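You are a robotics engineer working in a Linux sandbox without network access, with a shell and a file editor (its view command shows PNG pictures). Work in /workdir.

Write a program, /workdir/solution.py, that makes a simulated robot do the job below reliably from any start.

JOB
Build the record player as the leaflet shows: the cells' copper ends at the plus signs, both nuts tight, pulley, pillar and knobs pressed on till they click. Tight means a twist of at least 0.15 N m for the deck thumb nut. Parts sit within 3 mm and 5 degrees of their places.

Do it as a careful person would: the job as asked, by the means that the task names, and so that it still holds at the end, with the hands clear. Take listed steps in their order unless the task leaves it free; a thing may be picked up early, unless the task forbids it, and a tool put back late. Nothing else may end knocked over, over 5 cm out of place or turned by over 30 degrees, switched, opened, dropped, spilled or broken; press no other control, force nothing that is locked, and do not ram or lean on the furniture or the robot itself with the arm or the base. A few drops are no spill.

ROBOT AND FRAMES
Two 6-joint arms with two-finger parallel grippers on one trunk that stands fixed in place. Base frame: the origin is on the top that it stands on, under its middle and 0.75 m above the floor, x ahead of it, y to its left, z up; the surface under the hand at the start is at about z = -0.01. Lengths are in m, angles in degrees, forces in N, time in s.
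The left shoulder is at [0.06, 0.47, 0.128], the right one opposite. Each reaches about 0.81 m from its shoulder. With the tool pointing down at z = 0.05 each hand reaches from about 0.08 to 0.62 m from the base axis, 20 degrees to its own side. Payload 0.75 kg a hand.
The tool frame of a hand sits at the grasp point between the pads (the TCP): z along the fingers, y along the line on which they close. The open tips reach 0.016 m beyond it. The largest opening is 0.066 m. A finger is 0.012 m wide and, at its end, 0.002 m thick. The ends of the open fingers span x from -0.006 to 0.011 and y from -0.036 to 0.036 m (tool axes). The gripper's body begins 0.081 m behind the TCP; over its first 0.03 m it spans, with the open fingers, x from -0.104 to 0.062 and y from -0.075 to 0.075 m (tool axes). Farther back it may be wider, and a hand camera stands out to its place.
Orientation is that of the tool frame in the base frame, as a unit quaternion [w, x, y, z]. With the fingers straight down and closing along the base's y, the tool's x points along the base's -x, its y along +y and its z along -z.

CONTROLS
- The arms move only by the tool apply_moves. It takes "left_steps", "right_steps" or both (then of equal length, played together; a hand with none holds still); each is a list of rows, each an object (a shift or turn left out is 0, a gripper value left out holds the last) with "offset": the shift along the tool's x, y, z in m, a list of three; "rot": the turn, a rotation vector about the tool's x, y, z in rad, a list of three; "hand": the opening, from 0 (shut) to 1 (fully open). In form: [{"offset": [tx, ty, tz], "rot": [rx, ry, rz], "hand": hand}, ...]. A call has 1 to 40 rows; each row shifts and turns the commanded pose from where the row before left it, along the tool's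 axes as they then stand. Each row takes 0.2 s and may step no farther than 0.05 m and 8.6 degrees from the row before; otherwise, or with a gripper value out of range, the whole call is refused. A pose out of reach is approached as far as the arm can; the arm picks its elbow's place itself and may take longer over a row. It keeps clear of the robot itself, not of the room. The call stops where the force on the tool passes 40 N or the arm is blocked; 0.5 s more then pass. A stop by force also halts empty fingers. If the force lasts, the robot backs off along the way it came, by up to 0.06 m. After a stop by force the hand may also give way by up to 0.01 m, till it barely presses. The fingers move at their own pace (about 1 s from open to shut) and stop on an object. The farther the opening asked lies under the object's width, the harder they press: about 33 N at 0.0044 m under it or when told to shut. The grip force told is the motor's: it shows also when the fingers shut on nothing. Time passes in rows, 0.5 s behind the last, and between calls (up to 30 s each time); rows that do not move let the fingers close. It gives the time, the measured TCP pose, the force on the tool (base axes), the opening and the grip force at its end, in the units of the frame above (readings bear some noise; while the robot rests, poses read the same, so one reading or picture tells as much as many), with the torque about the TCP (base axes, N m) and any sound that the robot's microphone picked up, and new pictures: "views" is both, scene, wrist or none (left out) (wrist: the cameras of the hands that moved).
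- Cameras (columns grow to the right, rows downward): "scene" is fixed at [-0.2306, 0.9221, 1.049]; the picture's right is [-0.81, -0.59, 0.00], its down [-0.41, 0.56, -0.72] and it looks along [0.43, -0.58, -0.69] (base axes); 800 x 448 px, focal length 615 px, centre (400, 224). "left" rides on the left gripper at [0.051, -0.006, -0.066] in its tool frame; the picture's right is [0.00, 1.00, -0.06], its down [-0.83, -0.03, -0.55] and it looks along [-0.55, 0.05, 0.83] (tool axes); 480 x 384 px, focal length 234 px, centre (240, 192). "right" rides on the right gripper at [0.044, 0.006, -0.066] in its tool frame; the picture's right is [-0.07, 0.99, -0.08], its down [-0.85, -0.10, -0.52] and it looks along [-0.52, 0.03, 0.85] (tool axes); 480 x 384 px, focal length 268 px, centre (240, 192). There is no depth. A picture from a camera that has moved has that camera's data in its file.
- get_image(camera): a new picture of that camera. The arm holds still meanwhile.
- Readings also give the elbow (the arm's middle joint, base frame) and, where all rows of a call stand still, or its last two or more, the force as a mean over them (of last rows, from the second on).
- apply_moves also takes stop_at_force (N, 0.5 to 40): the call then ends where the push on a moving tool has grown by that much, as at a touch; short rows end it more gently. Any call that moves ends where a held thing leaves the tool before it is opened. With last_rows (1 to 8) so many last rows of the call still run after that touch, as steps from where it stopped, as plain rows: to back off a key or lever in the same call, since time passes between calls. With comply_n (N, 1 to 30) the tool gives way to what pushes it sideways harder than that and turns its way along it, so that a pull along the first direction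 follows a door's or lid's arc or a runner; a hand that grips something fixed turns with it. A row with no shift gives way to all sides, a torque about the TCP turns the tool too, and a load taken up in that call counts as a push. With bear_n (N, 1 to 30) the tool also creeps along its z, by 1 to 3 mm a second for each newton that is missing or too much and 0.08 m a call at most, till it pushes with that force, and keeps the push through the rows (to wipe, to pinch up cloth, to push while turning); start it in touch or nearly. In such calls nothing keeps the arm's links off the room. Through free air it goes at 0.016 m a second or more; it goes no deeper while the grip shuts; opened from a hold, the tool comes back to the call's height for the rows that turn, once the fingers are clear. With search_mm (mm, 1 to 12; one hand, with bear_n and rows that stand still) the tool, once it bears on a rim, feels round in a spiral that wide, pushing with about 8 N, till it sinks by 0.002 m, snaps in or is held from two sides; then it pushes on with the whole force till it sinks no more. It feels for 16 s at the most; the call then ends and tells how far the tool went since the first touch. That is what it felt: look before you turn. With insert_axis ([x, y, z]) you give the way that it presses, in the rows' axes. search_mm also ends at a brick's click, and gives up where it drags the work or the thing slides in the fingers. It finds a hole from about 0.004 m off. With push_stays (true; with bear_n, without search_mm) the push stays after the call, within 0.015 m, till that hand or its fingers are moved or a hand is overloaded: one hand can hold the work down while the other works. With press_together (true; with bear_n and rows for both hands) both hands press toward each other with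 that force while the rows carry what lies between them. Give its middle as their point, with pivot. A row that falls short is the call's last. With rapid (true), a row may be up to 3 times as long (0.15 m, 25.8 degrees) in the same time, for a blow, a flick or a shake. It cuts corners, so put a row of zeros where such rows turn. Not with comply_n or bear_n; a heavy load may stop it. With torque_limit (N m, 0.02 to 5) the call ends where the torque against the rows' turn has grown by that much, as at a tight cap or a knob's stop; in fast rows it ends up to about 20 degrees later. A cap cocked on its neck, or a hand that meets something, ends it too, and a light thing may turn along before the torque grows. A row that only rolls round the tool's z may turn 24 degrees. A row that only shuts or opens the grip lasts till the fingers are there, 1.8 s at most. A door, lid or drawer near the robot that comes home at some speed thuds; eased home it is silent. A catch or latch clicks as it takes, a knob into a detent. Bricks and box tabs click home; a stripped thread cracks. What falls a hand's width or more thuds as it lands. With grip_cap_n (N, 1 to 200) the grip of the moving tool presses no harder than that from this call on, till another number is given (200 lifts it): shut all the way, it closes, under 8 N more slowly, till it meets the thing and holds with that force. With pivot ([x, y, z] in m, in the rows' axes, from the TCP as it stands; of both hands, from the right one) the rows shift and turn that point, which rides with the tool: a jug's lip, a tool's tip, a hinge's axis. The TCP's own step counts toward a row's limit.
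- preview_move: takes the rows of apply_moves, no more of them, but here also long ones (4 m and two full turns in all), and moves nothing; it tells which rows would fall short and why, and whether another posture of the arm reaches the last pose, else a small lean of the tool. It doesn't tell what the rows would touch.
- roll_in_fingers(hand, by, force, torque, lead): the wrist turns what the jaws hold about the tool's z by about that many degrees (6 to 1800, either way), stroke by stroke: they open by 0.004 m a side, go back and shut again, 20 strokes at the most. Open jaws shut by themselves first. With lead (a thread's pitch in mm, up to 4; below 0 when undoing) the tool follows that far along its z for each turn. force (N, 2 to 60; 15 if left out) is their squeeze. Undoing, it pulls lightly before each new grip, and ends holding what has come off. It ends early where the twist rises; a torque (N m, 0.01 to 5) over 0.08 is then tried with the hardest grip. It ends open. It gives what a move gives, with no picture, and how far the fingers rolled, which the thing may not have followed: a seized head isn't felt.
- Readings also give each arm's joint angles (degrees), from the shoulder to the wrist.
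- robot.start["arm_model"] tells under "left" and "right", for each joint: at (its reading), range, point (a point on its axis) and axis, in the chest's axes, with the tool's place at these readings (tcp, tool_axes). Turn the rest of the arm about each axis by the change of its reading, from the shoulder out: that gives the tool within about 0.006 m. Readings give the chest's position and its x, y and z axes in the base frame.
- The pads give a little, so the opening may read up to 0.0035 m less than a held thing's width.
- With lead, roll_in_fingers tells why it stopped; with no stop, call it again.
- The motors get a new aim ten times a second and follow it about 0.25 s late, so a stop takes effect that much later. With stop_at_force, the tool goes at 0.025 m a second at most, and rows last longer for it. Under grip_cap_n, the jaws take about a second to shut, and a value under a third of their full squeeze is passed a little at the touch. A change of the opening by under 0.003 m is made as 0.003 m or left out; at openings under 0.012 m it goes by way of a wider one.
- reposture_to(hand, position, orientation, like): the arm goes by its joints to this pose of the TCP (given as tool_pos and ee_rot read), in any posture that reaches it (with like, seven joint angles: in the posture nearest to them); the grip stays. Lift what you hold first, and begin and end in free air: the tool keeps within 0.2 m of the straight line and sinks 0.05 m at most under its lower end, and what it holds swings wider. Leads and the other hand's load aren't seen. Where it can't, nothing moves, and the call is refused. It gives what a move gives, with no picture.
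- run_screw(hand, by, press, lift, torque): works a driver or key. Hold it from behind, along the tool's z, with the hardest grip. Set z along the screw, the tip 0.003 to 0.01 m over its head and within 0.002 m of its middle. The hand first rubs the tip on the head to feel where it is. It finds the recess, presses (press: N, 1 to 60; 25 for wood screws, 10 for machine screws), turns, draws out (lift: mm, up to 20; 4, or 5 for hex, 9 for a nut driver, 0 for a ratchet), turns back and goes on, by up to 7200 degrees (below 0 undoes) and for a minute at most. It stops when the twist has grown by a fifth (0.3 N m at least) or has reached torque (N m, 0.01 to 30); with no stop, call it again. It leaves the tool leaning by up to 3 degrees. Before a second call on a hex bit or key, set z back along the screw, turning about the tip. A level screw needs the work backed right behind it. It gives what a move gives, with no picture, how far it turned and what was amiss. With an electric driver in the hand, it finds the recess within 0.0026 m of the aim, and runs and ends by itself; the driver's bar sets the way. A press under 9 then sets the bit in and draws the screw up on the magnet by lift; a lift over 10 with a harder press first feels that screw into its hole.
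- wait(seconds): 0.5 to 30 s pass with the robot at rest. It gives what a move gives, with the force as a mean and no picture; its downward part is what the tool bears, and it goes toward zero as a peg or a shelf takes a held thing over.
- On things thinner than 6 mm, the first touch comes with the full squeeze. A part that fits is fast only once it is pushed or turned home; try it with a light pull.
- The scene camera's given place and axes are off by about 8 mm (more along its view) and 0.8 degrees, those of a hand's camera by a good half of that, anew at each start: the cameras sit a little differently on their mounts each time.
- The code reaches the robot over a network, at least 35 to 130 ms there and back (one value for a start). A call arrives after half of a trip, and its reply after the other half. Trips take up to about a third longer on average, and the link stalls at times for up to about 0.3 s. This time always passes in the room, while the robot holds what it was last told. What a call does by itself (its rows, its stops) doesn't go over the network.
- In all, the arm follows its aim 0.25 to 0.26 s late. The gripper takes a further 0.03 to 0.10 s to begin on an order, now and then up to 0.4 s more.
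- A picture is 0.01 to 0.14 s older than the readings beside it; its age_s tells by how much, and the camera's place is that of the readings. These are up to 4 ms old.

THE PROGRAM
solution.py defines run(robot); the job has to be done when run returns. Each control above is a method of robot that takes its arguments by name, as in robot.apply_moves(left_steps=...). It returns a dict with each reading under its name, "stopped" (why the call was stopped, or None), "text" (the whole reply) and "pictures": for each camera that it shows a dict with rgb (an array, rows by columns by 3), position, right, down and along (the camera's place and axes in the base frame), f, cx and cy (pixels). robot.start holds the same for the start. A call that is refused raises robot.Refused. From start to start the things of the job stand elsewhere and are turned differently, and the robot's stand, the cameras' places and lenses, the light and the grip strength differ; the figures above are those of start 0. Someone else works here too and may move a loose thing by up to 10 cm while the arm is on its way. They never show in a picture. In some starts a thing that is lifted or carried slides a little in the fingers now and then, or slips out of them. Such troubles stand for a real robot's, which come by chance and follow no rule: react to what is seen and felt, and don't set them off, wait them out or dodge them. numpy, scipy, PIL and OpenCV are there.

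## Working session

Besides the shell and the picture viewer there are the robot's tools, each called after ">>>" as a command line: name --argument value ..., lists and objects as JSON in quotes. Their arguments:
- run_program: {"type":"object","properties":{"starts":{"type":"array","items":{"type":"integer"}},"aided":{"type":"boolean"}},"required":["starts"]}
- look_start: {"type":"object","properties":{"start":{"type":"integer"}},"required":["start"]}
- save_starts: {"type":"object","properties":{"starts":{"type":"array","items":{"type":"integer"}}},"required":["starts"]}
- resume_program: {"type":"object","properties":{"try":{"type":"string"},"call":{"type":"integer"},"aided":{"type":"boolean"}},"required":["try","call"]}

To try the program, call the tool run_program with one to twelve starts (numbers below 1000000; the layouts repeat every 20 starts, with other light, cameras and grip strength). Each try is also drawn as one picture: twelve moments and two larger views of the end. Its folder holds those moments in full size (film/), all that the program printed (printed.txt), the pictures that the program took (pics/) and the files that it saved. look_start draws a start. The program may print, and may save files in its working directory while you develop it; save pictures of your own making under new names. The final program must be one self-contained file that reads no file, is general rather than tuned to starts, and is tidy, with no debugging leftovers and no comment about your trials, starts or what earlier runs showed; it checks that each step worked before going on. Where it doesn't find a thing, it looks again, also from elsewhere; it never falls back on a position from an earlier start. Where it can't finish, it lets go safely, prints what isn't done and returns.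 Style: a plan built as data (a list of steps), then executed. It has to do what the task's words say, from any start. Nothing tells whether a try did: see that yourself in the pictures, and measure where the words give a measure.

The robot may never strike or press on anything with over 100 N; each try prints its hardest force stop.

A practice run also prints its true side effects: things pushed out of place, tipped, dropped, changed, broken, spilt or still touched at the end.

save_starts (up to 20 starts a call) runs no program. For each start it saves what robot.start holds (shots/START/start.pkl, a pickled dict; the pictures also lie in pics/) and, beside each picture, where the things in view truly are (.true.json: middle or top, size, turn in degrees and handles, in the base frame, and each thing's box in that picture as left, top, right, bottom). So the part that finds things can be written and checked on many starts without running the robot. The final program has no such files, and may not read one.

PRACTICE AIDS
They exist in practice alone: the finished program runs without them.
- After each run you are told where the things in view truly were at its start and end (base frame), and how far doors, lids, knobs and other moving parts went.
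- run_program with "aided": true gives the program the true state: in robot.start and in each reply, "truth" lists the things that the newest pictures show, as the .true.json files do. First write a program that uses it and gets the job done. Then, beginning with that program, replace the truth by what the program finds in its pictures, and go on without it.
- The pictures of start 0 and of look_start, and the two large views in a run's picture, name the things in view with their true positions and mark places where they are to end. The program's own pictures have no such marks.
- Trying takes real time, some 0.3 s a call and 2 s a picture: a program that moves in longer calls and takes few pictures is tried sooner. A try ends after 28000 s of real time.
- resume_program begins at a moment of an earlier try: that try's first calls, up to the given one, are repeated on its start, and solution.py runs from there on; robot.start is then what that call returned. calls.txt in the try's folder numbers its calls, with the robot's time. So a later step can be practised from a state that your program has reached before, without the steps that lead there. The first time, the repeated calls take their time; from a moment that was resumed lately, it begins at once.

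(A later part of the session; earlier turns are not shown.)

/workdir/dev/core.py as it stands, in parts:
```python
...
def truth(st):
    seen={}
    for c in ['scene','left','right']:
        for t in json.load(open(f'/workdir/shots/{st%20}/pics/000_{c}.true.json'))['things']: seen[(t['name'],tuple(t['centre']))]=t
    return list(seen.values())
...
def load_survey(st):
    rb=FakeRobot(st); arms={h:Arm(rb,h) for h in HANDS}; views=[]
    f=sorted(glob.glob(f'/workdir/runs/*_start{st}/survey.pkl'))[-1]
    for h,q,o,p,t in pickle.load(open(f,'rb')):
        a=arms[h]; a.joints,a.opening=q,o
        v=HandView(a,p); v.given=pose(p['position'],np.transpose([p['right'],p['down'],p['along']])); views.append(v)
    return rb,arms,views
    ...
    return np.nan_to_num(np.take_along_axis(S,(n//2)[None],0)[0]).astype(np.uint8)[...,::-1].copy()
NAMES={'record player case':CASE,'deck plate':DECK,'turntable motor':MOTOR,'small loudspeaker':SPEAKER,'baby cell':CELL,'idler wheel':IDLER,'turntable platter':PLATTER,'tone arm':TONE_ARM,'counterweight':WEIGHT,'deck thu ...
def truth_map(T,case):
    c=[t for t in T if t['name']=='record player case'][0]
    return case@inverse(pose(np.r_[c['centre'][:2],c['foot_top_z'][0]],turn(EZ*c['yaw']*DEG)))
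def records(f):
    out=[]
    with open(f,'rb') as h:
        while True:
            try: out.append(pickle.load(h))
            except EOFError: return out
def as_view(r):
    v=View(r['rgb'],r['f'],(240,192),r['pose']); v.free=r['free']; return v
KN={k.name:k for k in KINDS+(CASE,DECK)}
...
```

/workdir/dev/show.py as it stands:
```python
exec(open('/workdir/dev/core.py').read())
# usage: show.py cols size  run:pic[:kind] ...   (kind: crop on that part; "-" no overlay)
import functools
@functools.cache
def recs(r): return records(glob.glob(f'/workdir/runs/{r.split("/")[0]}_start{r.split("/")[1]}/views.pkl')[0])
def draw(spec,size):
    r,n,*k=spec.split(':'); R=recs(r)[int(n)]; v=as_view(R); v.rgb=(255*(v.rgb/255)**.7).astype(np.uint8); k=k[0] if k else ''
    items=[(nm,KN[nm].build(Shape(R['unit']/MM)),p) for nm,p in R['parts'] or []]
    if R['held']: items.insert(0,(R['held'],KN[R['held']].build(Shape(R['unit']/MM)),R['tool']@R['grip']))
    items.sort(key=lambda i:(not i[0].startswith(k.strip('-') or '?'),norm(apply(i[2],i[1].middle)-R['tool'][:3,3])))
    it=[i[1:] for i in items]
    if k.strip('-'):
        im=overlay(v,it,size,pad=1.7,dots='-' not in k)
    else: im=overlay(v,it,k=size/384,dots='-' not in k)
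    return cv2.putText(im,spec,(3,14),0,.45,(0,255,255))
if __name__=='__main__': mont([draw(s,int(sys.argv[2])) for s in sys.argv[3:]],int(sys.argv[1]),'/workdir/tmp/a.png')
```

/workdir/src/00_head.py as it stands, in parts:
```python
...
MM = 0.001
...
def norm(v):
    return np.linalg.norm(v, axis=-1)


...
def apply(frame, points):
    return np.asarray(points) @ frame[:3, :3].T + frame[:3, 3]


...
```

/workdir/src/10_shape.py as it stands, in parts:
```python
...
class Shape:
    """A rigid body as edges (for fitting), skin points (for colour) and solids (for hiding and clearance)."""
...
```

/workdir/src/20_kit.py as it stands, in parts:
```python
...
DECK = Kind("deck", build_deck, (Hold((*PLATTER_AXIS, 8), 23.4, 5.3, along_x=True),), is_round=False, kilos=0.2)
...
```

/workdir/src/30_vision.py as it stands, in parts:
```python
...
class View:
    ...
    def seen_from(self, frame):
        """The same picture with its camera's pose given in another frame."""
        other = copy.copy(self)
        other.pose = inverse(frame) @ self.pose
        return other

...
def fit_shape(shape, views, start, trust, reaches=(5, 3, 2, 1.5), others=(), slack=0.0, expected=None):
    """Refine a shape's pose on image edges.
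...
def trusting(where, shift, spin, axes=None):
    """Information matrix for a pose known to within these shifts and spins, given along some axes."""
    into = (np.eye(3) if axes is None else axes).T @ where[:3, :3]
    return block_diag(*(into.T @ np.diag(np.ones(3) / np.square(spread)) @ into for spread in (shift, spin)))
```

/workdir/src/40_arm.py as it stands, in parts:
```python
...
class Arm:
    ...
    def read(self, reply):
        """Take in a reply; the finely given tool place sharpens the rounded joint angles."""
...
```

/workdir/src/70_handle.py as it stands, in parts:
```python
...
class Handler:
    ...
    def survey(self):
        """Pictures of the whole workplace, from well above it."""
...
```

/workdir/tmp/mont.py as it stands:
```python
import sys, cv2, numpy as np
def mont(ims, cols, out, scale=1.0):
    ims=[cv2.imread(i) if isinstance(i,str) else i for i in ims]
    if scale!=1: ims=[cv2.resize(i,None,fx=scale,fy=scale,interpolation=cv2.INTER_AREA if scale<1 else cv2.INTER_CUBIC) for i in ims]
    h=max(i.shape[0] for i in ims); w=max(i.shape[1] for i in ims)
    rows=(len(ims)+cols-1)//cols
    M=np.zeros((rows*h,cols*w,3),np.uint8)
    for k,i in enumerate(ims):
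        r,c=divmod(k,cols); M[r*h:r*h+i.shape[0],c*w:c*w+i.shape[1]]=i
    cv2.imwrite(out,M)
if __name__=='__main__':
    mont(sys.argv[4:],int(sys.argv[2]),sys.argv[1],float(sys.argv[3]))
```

View /workdir/tmp/a.png

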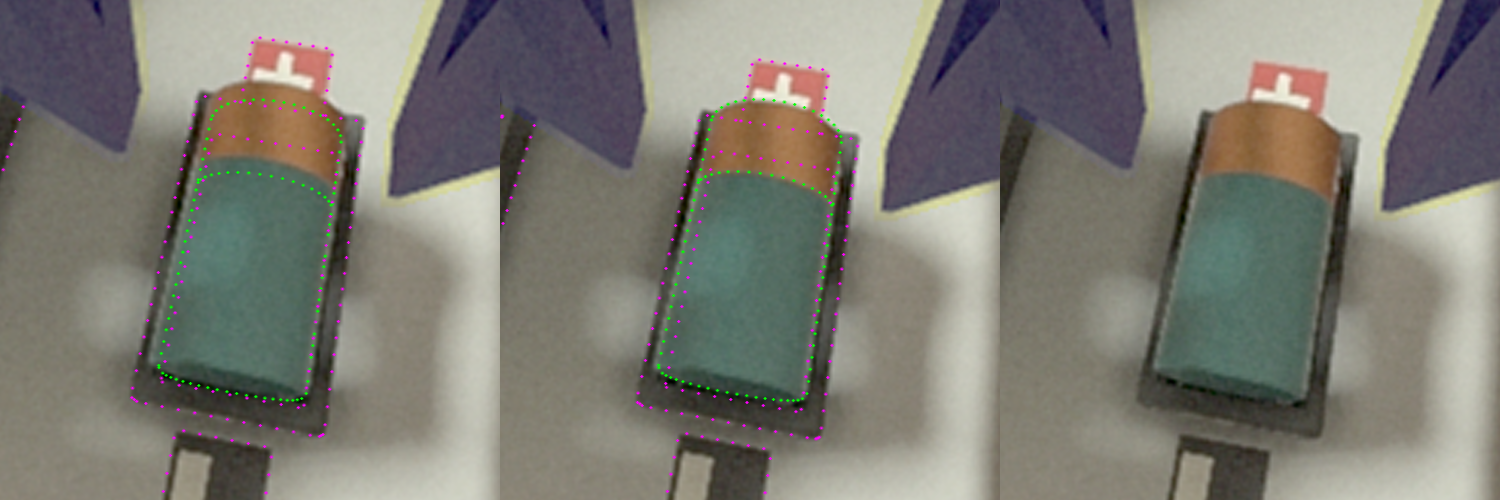

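```bash
cd /workdir && grep -v "^      c" runs/017_start3/out.txt | sed -n 10,60p | cut -c1-170; grep -A14 "feel_in" runs/017_start3/out.txt | tail -15;  python3 - <<'E'
exec(open('/workdir/dev/core.py').read())
R=records('/workdir/runs/017_start3/views.pkl'); print(len(R))
for i in (len(R)-2,len(R)-1):
    print([(t['name'],t['centre'],t['yaw'],t['tilt'],t['foot_top_z']) for t in R[i]['truth'] if any(k in t['name'] for k in('case','tone','weight','deck p'))])
E
```

```text
  truth deck plate [0.0 0.0 62.8] tilt 0 yaw -81.0 
STEP pillar pressed in 32 49.0
  inspect pillar moved [-0.4 0.8 -1.0] tilt 0 pic 7
  picked right refit [1.0 -0.2 0.1] off [-0.6 0.0 -0.4] w 19.7/21.0 33N pic 8
  grip moved [-0.3 -0.3 -0.2] [-0.3 0.4 0.0] pic 9
  base moved [-0.2 0.3 0.3]
  grip moved [0.2 -0.1 -0.3] [-0.2 0.1 0.0] pic 10
  base moved [-0.2 -0.2 -0.4]
  feel_in at [-0.5 -1.0 4.1] lean 9 toolx [-0.9 -0.5]
  IN at [-0.9 0.5 -2.7]
   TEXT heard: snap
  truth tone arm pillar [108.1 53.9 61.7] tilt 0 yaw 97.0 
STEP tone arm on the pillar and in its rest 74 111.0
  inspect tone arm moved [-0.2 0.1 0.0] tilt 0 pic 13
  picked right refit [-0.4 -0.2 0.2] off [-0.9 0.0 -0.4] w 16.1/17.2 33N pic 14
  grip moved [0.3 -0.2 0.3] [-0.2 -0.2 0.0] pic 15
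  base moved [0.6 -0.4 0.7]
  grip moved [-0.1 -0.1 0.3] [-0.1 -0.1 -0.1] pic 16
  base moved [-0.1 0.2 -0.1]
  feel_in at [0.9 -0.5 2.3] lean 8 toolx [1.0 0.1]
  IN at [-0.0 -0.4 -4.1]
  truth tone arm [107.1 13.8 75.3] tilt 0 yaw -81.0 
STEP counterweight on the tone arm 113 171.0
  inspect counterweight moved [-0.1 -0.2 0.8] tilt 0 pic 19
  picked left refit [-0.5 0.2 0.1] off [-0.5 -0.1 -0.2] w 14.9/17.2 33N pic 20
  grip moved [0.1 0.1 -0.4] [0.1 -0.1 0.0] pic 21
  inspect counterweight moved [0.5 0.6 -0.8] tilt 0 pic 23
  picked right refit [0.4 0.2 -0.1] off [-0.9 -0.0 -0.4] w 14.9/17.2 33N pic 24
  grip moved [0.4 -0.0 0.2] [-0.0 -0.1 0.0] pic 25
  base moved [-0.3 0.3 0.2]
  grip moved [-1.2 -0.0 2.8] [-0.1 0.4 0.1] pic 26
  base moved [0.5 -0.2 -0.2]
  feel_in at [5.2 -0.3 -1.8] lean 37 toolx [0.8 0.1]
  IN at [-2.9 -3.0 -2.4]
  truth counterweight [109.5 75.9 75.3] tilt 24 yaw 98.0 
  feel_in at [5.2 -0.3 -1.8] lean 37 toolx [0.8 0.1]
      c [4.7 -1.4 -1.5] 0 -2
      c [3.8 -0.0 0.7] 0 -4
      c [1.7 -1.2 -1.2] 0 -1
      c [0.1 -3.5 -1.0] 0 -2
      c [0.2 -4.1 -1.1] 0 -2
      c [3.9 0.7 0.1] 0 -1
      c [1.1 -0.3 -1.3] 0 -1
      c [0.0 -2.2 0.2] 0 -4
      c [0.3 -3.7 0.9] 0 -4
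      c [3.3 2.1 -0.1] 0 -0
      c [2.3 1.1 -0.4] 0 -2
      c [-0.2 -0.9 -0.6] 0 -2
      c [0.1 -2.4 -0.0] 0 -4
      c [3.4 2.1 -0.5] 0 1
28
[('record player case', [0.391, 0.032, 0.037], -81.0, 0, [0.007, 0.067]), ('deck plate', [0.39, 0.032, 0.067], -81.0, 0, [0.05, 0.083]), ('tone arm', [0.42, -0.067, 0.079], -82.0, 0, [0.07, 0.088]), ('counterweight', [0.503, -0.054, 0.079], 98.0, 25, [0.067, 0.09]), ('tone arm pillar', [0.458, -0.062, 0.066], 97.0, 0, [0.047, 0.085])]
[('record player case', [0.391, 0.032, 0.037], -81.0, 0, [0.007, 0.067]), ('deck plate', [0.39, 0.032, 0.067], -82.0, 0, [0.05, 0.083]), ('tone arm', [0.419, -0.068, 0.079], -82.0, 0, [0.07, 0.088]), ('counterweight', [0.479, -0.06, 0.079], 98.0, 24, [0.068, 0.09]), ('tone arm pillar', [0.457, -0.063, 0.066], 96.0, 0, [0.047, 0.085])]
```

```bash
cd /workdir && cat > dev/t_grip.py <<'E'
exec(open('/workdir/dev/core.py').read())
for f in sum((sorted(glob.glob(f'/workdir/runs/{p}/views.pkl')) for p in sys.argv[1:]),[]):
    R=records(f); g0=None; M=None
    for i,r in enumerate(R):
        if r.get('truth') and M is None and any('case' in t['name'] for t in r['truth']): M=truth_map(r['truth'],r['parts'][0][1])
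        if not r['held'] or r['opening']>KN[r['held']].holds[0].width*r['unit']+3*MM: g0=None; continue
        k=KN[r['held']]; sh=k.build(Shape(r['unit']/MM,max(2,(k.mark or [0]*4)[3]/20))); v=as_view(r).seen_from(r['tool']); mid=np.multiply(k.holds[0].middle,r['unit'])
        if g0 is None: g0=r['grip']; n=0
        n+=1
        if n>3 or k is DECK: continue
        g=g0
        for reach in ((6,5,4,3),(2,2,1.5)): ft=fit_shape(sh,[v],g,trusting(g0,np.multiply((4,.4,4),MM),np.radians([.5,1,.5])),reach); g=ft.pose
        tr=''
        if r.get('truth') and M is not None:
            c=apply(r['tool']@g0,sh.middle); T=[apply(M,t['centre']) for t in r['truth'] if NAMES.get(t['name']) is k]
            if T: tr=((min(T,key=lambda p:norm(p-c))-c)@r['tool'][:3,:3]/MM).round(1)
        print(f.split('/')[-2][1:].replace('_start','/'),i,k.name[:7],((apply(g,mid)-apply(g0,mid))/MM).round(1),'%.2f'%ft.support,'truth',tr,'down',(-r['tool'][2,[0,2]]).round(1))
E
python3 dev/t_grip.py '015*' '016*' '017*'
```

```text
15/14 3 pillar [-1.2  0.2  1.2] 0.66 truth [-2.9 -1.   0.2] down [0.6 0.8]
15/14 4 pillar [-1.   0.2  1. ] 0.62 truth [-3.1 -1.1 -0.2] down [0.6 0.8]
15/14 9 knob [0.1 0.2 0.1] 0.85 truth [-1.3 -1.9  0. ] down [0.5 0.9]
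15/14 10 knob [0.1 0.1 0.1] 0.76 truth [-1.7 -1.7 -0.6] down [0.5 0.9]
15/14 15 idler [ 0.8 -0.2 -2.4] 0.23 truth [1.9 1.2 0.7] down [-0.4  0.9]
15/14 16 idler [ 2.1 -0.3 -3.9] 0.21 truth [2.4 1.4 0.3] down [-0.4  0.9]
15/4 3 cell [ 0.1  0.2 -0.7] 0.77 truth [ 1.6  0.7 -1.4] down [-0.1  1. ]
15/4 4 cell [ 0.1  0.3 -0.6] 0.77 truth [ 0.9  1.  -0.8] down [-0.1  1. ]
15/4 9 cell [-1.2  0.3 -1.4] 0.74 truth [-2.1 -0.  -1.9] down [-0.1  1. ]
15/4 10 cell [-1.   0.2 -1.6] 0.87 truth [-2.   0.9 -2.4] down [-0.1  1. ]
15/6 3 motor [ 0.  -0.3 -0.3] 0.78 truth [-1.  -0.4 -2.5] down [0.2 1. ]
15/6 4 motor [ 0.1 -0.3 -0.4] 0.78 truth [ 0.1 -0.7 -3. ] down [0.2 1. ]
15/6 9 pulley [ 0.4 -0.2 -0.2] 0.92 truth [-0.9  0.3 -1. ] down [0.2 1. ]
15/6 10 pulley [ 0.6 -0.2 -0.5] 0.88 truth [-1.  -0.  -0.1] down [0.2 1. ]
15/9 9 nut [-0.2  0.   0.2] 0.72 truth [ 0.1 -0.2 -0.6] down [-0.  1.]
15/9 10 nut [-0.5  0.1  0.6] 0.63 truth [ 0.2  0.3 -0.2] down [-0.  1.]
16/3 9 pillar [-0.1 -0.5 -0.2] 0.56 truth [ 0.6 -0.3 -2.6] down [0.2 1. ]
16/3 10 pillar [ 0.1 -0.4 -0.4] 0.52 truth [ 0.8 -0.9 -3.2] down [0.1 1. ]
16/3 15 platter [ 0.4 -0.4 -0.1] 0.65 truth [-0.4  0.  -0.6] down [0.4 0.9]
16/3 16 platter [ 0.4 -0.4 -0.1] 0.66 truth [-0.3 -0.1 -1. ] down [0.4 0.9]
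16/3 21 tone ar [ 0.3 -0.2 -0.2] 0.44 truth [-1.2 -0.9  1.9] down [-0.1  1. ]
16/3 22 tone ar [ 1.5 -0.3 -1.9] 0.39 truth [-1.  -1.3  1.5] down [-0.1  1. ]
16/3 27 counter [ 0.7  0.3 -1.2] 0.89 truth [0.8 1.8 0.9] down [-0.  1.]
16/3 31 counter [-0.4 -0.3 -0.3] 0.85 truth [-1.3 -0.5 -0.9] down [-0.7  0.7]
16/3 32 counter [-0.4 -0.3 -0.2] 0.91 truth [-1.1 -0.5 -0.5] down [-0.7  0.7]
16/6 9 nut [-0.  -0.2  0.3] 0.61 truth [-1.1  0.2 -0.7] down [0. 1.]
16/6 10 nut [ 0.1 -0.2  0.2] 0.63 truth [-0.9  0.1 -1.3] down [0. 1.]
16/6 13 nut [-3.  -0.1  2. ] 0.17 truth [-3.4  0.7 -8.4] down [0. 1.]
16/6 14 nut [-1.9  0.   0.1] 0.14 truth [-3.8  0.5 -8.2] down [0. 1.]
16/9 9 nut [-0.4  0.1  0.3] 0.69 truth [-0.5 -0.2 -0.8] down [-0.  1.]
16/9 10 nut [-0.4  0.1  0.4] 0.62 truth [-0.4 -0.1 -0.6] down [-0.  1.]
16/9 11 nut [-0.3  0.   0.2] 0.73 truth [ 0.1  0.1 -0.6] down [-0.  1.]
16/9 13 nut [ 1.4 -0.  -1. ] 0.29 truth [ 8.2 -0.1  8.6] down [-0.  1.]
16/9 15 nut [ 0.9 -0.1 -0.4] 0.24 truth [ 17.3 -88.   45.3] down [0. 1.]
17/3 9 pillar [-0.3 -0.4 -0.2] 0.54 truth [ 1.2 -0.2 -2.9] down [0.1 1. ]
17/3 10 pillar [ 0.  -0.4 -0.5] 0.47 truth [ 0.5 -0.2 -3.4] down [0.1 1. ]
17/3 15 tone ar [ 1.7 -0.2 -1.3] 0.59 truth [-1.4 -1.1 -0.2] down [-0.1  1. ]
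17/3 16 tone ar [ 0.  -0.4  0.8] 0.54 truth [-1.6 -0.9 -0.6] down [-0.1  1. ]
17/3 21 counter [ 0.1  0.3 -0.4] 0.75 truth [-1.2  0.9  0.3] down [-0.  1.]
17/3 25 counter [ 1.2 -0.2 -1.6] 0.64 truth [-0.9  0.3 -0.4] down [-0.6  0.8]
17/3 26 counter [-1.2 -0.2  3.7] 0.78 truth [-1.  -0.3 -0.6] down [-0.6  0.8]
17/9 9 nut [-0.5 -0.1  0.6] 0.66 truth [-0.5 -0.5 -0.1] down [0. 1.]
17/9 10 nut [-0.5 -0.1  0.6] 0.59 truth [-0.2 -0.5 -0.6] down [-0.  1.]
17/9 11 nut [-0.2  0.  -0.7] 0.73 truth [ 0.2 -0.1 -1.7] down [0. 1.]
```

```bash
cd /workdir && python3 dev/show.py 4 330 017/3:25:counter 017/3:25:counter- 017/3:26:counter 017/3:26:counter- 015/14:15:idler 015/14:15:idler- 017/3:16:tone 017/3:16:pillar
```

```text
(no output)
```

View /workdir/tmp/a.png

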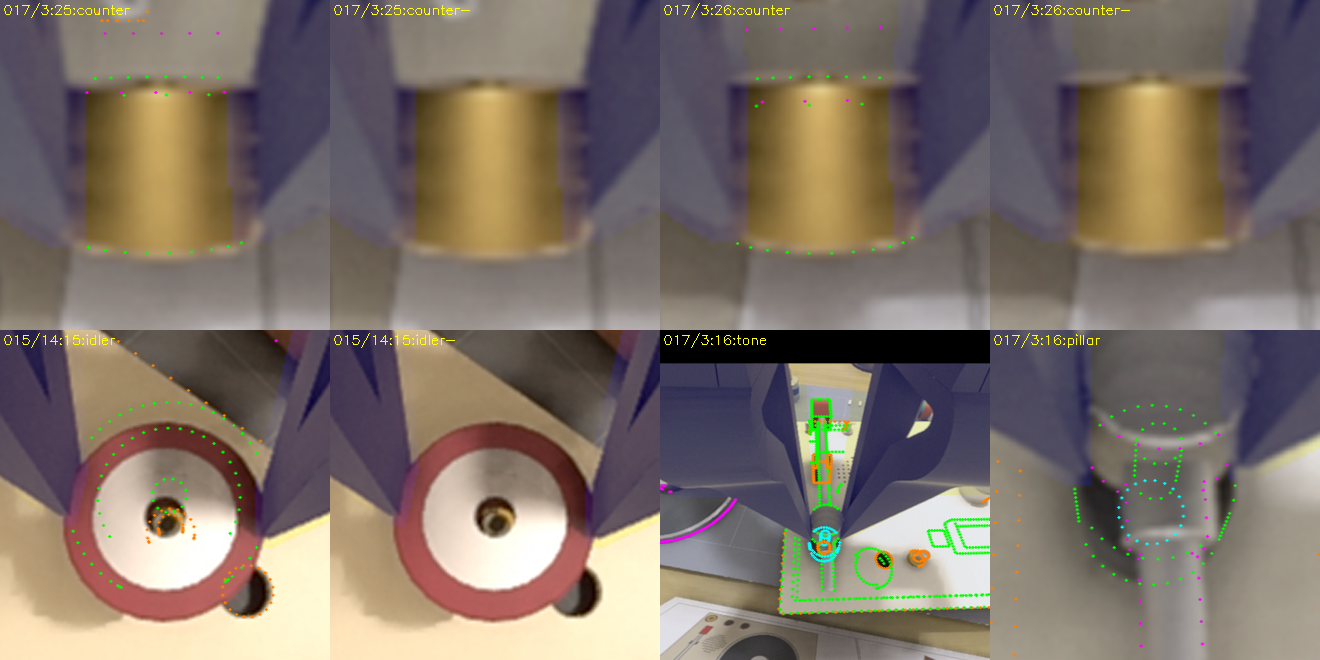

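```bash
cd /workdir && cat > /tmp/a.py <<'E'
exec(open('/workdir/dev/core.py').read())
for f in sorted(glob.glob('/workdir/runs/*/survey.pkl'))+sorted(glob.glob('/workdir/runs/01[3-7]*/views.pkl')):
    st=int(f.split('_start')[1].split('/')[0]); T0=truth(st); out={}
    S=[(s[0],s[4],s[3]['position']) for s in pickle.load(open(f,'rb'))] if 'survey' in f else [(r['hand'],r.get('truth'),r['pose'][:3,3]) for r in records(f)]
    for i,(h,T,p) in enumerate(S):
        for t in T if isinstance(T,list) else []:
            d=[norm(np.subtract(t['centre'],u['centre'])) for u in T0 if u['name']==t['name']]
            if d and .004<min(d)<.11 and t['centre'][2]<.045 and t['name'] not in out and len(d)>=(2 if t['name'] in('baby cell','deck thumb nut','push-on control cap') else 1): out[t['name']]=(i,round(min(d),3))
    if out or 'survey' in f: print(f.split('/')[-2],len(S),sum(isinstance(s[1],list) for s in S),out)
E
python3 /tmp/a.py
cat > /tmp/b.py <<'E'
exec(open('/workdir/dev/core.py').read())
sift=cv2.SIFT_create(); 
def feats(im): return sift.detectAndCompute(cv2.cvtColor(im,cv2.COLOR_BGR2GRAY),None)
load=lambda st:cv2.resize(pickle.load(open(f'/workdir/shots/{st}/start.pkl','rb'))['pictures']['scene']['rgb'][...,::-1],None,fx=2,fy=2,interpolation=cv2.INTER_CUBIC)
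mont([cv2.resize(load(st)[0:560,100:900],None,fx=.4,fy=.4,interpolation=cv2.INTER_AREA) for st in range(20)],5,'/workdir/tmp/a.png')
E
python3 /tmp/b.py
```

```text
007_start0 26 0 {}
007_start18 26 0 {}
008_start0 36 0 {}
008_start1 36 0 {}
008_start12 36 0 {}
008_start13 36 0 {}
008_start14 36 0 {}
008_start16 36 0 {}
008_start18 36 0 {}
008_start2 36 0 {}
008_start3 36 0 {}
008_start4 36 0 {}
008_start6 36 0 {}
008_start9 36 0 {}
016_start9 18 18 {'push-on control cap': (8, np.float64(0.067)), 'record player case': (13, np.float64(0.006))}
```

View /workdir/tmp/a.png

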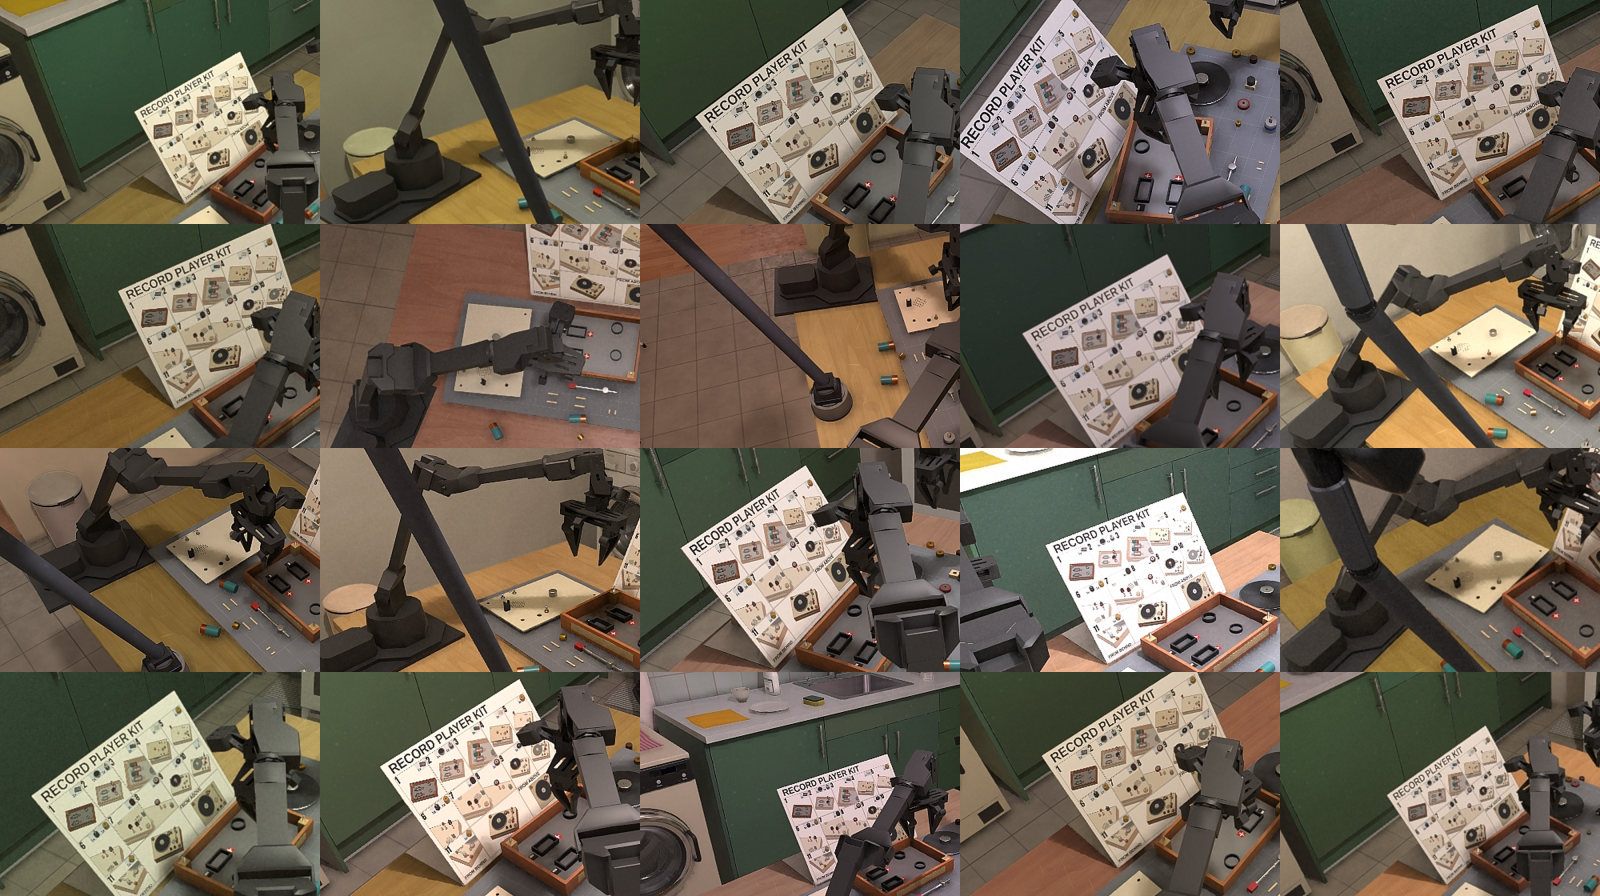

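```bash
cd /workdir && cat > /tmp/b.py <<'E'
exec(open('/workdir/dev/core.py').read())
sift=cv2.SIFT_create(contrastThreshold=.02)
def feats(im): return sift.detectAndCompute(cv2.cvtColor(im,cv2.COLOR_BGR2GRAY),None)
load=lambda st:cv2.resize(pickle.load(open(f'/workdir/shots/{st}/start.pkl','rb'))['pictures']['scene']['rgb'][...,::-1],None,fx=2,fy=2,interpolation=cv2.INTER_CUBIC)
I={st:load(st) for st in range(20)}; F={st:feats(I[st]) for st in I}
c=np.array([[1046-960,545-448],[1182-960,492-448],[1226-960,585-448],[1103-960,660-448]])/.4+(100,0)
H={13:cv2.getPerspectiveTransform(c.astype(np.float32),np.float32([[0,0],[640,0],[640,440],[0,440]]))}
def inside(st):
    k,d=F[st]; p=cv2.perspectiveTransform(np.float32([x.pt for x in k])[None],H[st])[0]; m=(p>0).all(1)&(p<(640,440)).all(1); return p[m],d[m]
for rnd in range(4):
    refs=[inside(s) for s in H]
    for s in list(H)[:6]:
        k,d=feats(cv2.warpPerspective(I[s],H[s],(640,440))); refs.append((np.float32([x.pt for x in k]),d))
    for st in I:
        if st in H: continue
        A=[];B=[]
        for p,d in refs:
            for m,n in cv2.BFMatcher().knnMatch(d,F[st][1],2):
                if m.distance<.8*n.distance: A.append(F[st][0][m.trainIdx].pt);B.append(p[m.queryIdx])
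        if len(A)>10:
            h,m=cv2.findHomography(np.float32(A),np.float32(B),cv2.RANSAC,5)
            if m is not None and len({a for a,k in zip(A,m) if k})>18: H[st]=h
print(sorted(H))
mont([cv2.putText(cv2.resize(cv2.warpPerspective(I[s],H[s],(640,440)),(320,220),interpolation=cv2.INTER_AREA),str(s),(290,14),0,.5,(0,0,255)) for s in sorted(H)],5,'/workdir/tmp/a.png')
E
python3 /tmp/b.py
```

```text
[0, 1, 2, 3, 4, 5, 6, 7, 8, 9, 10, 11, 12, 13, 14, 15, 16, 17, 18, 19]
```

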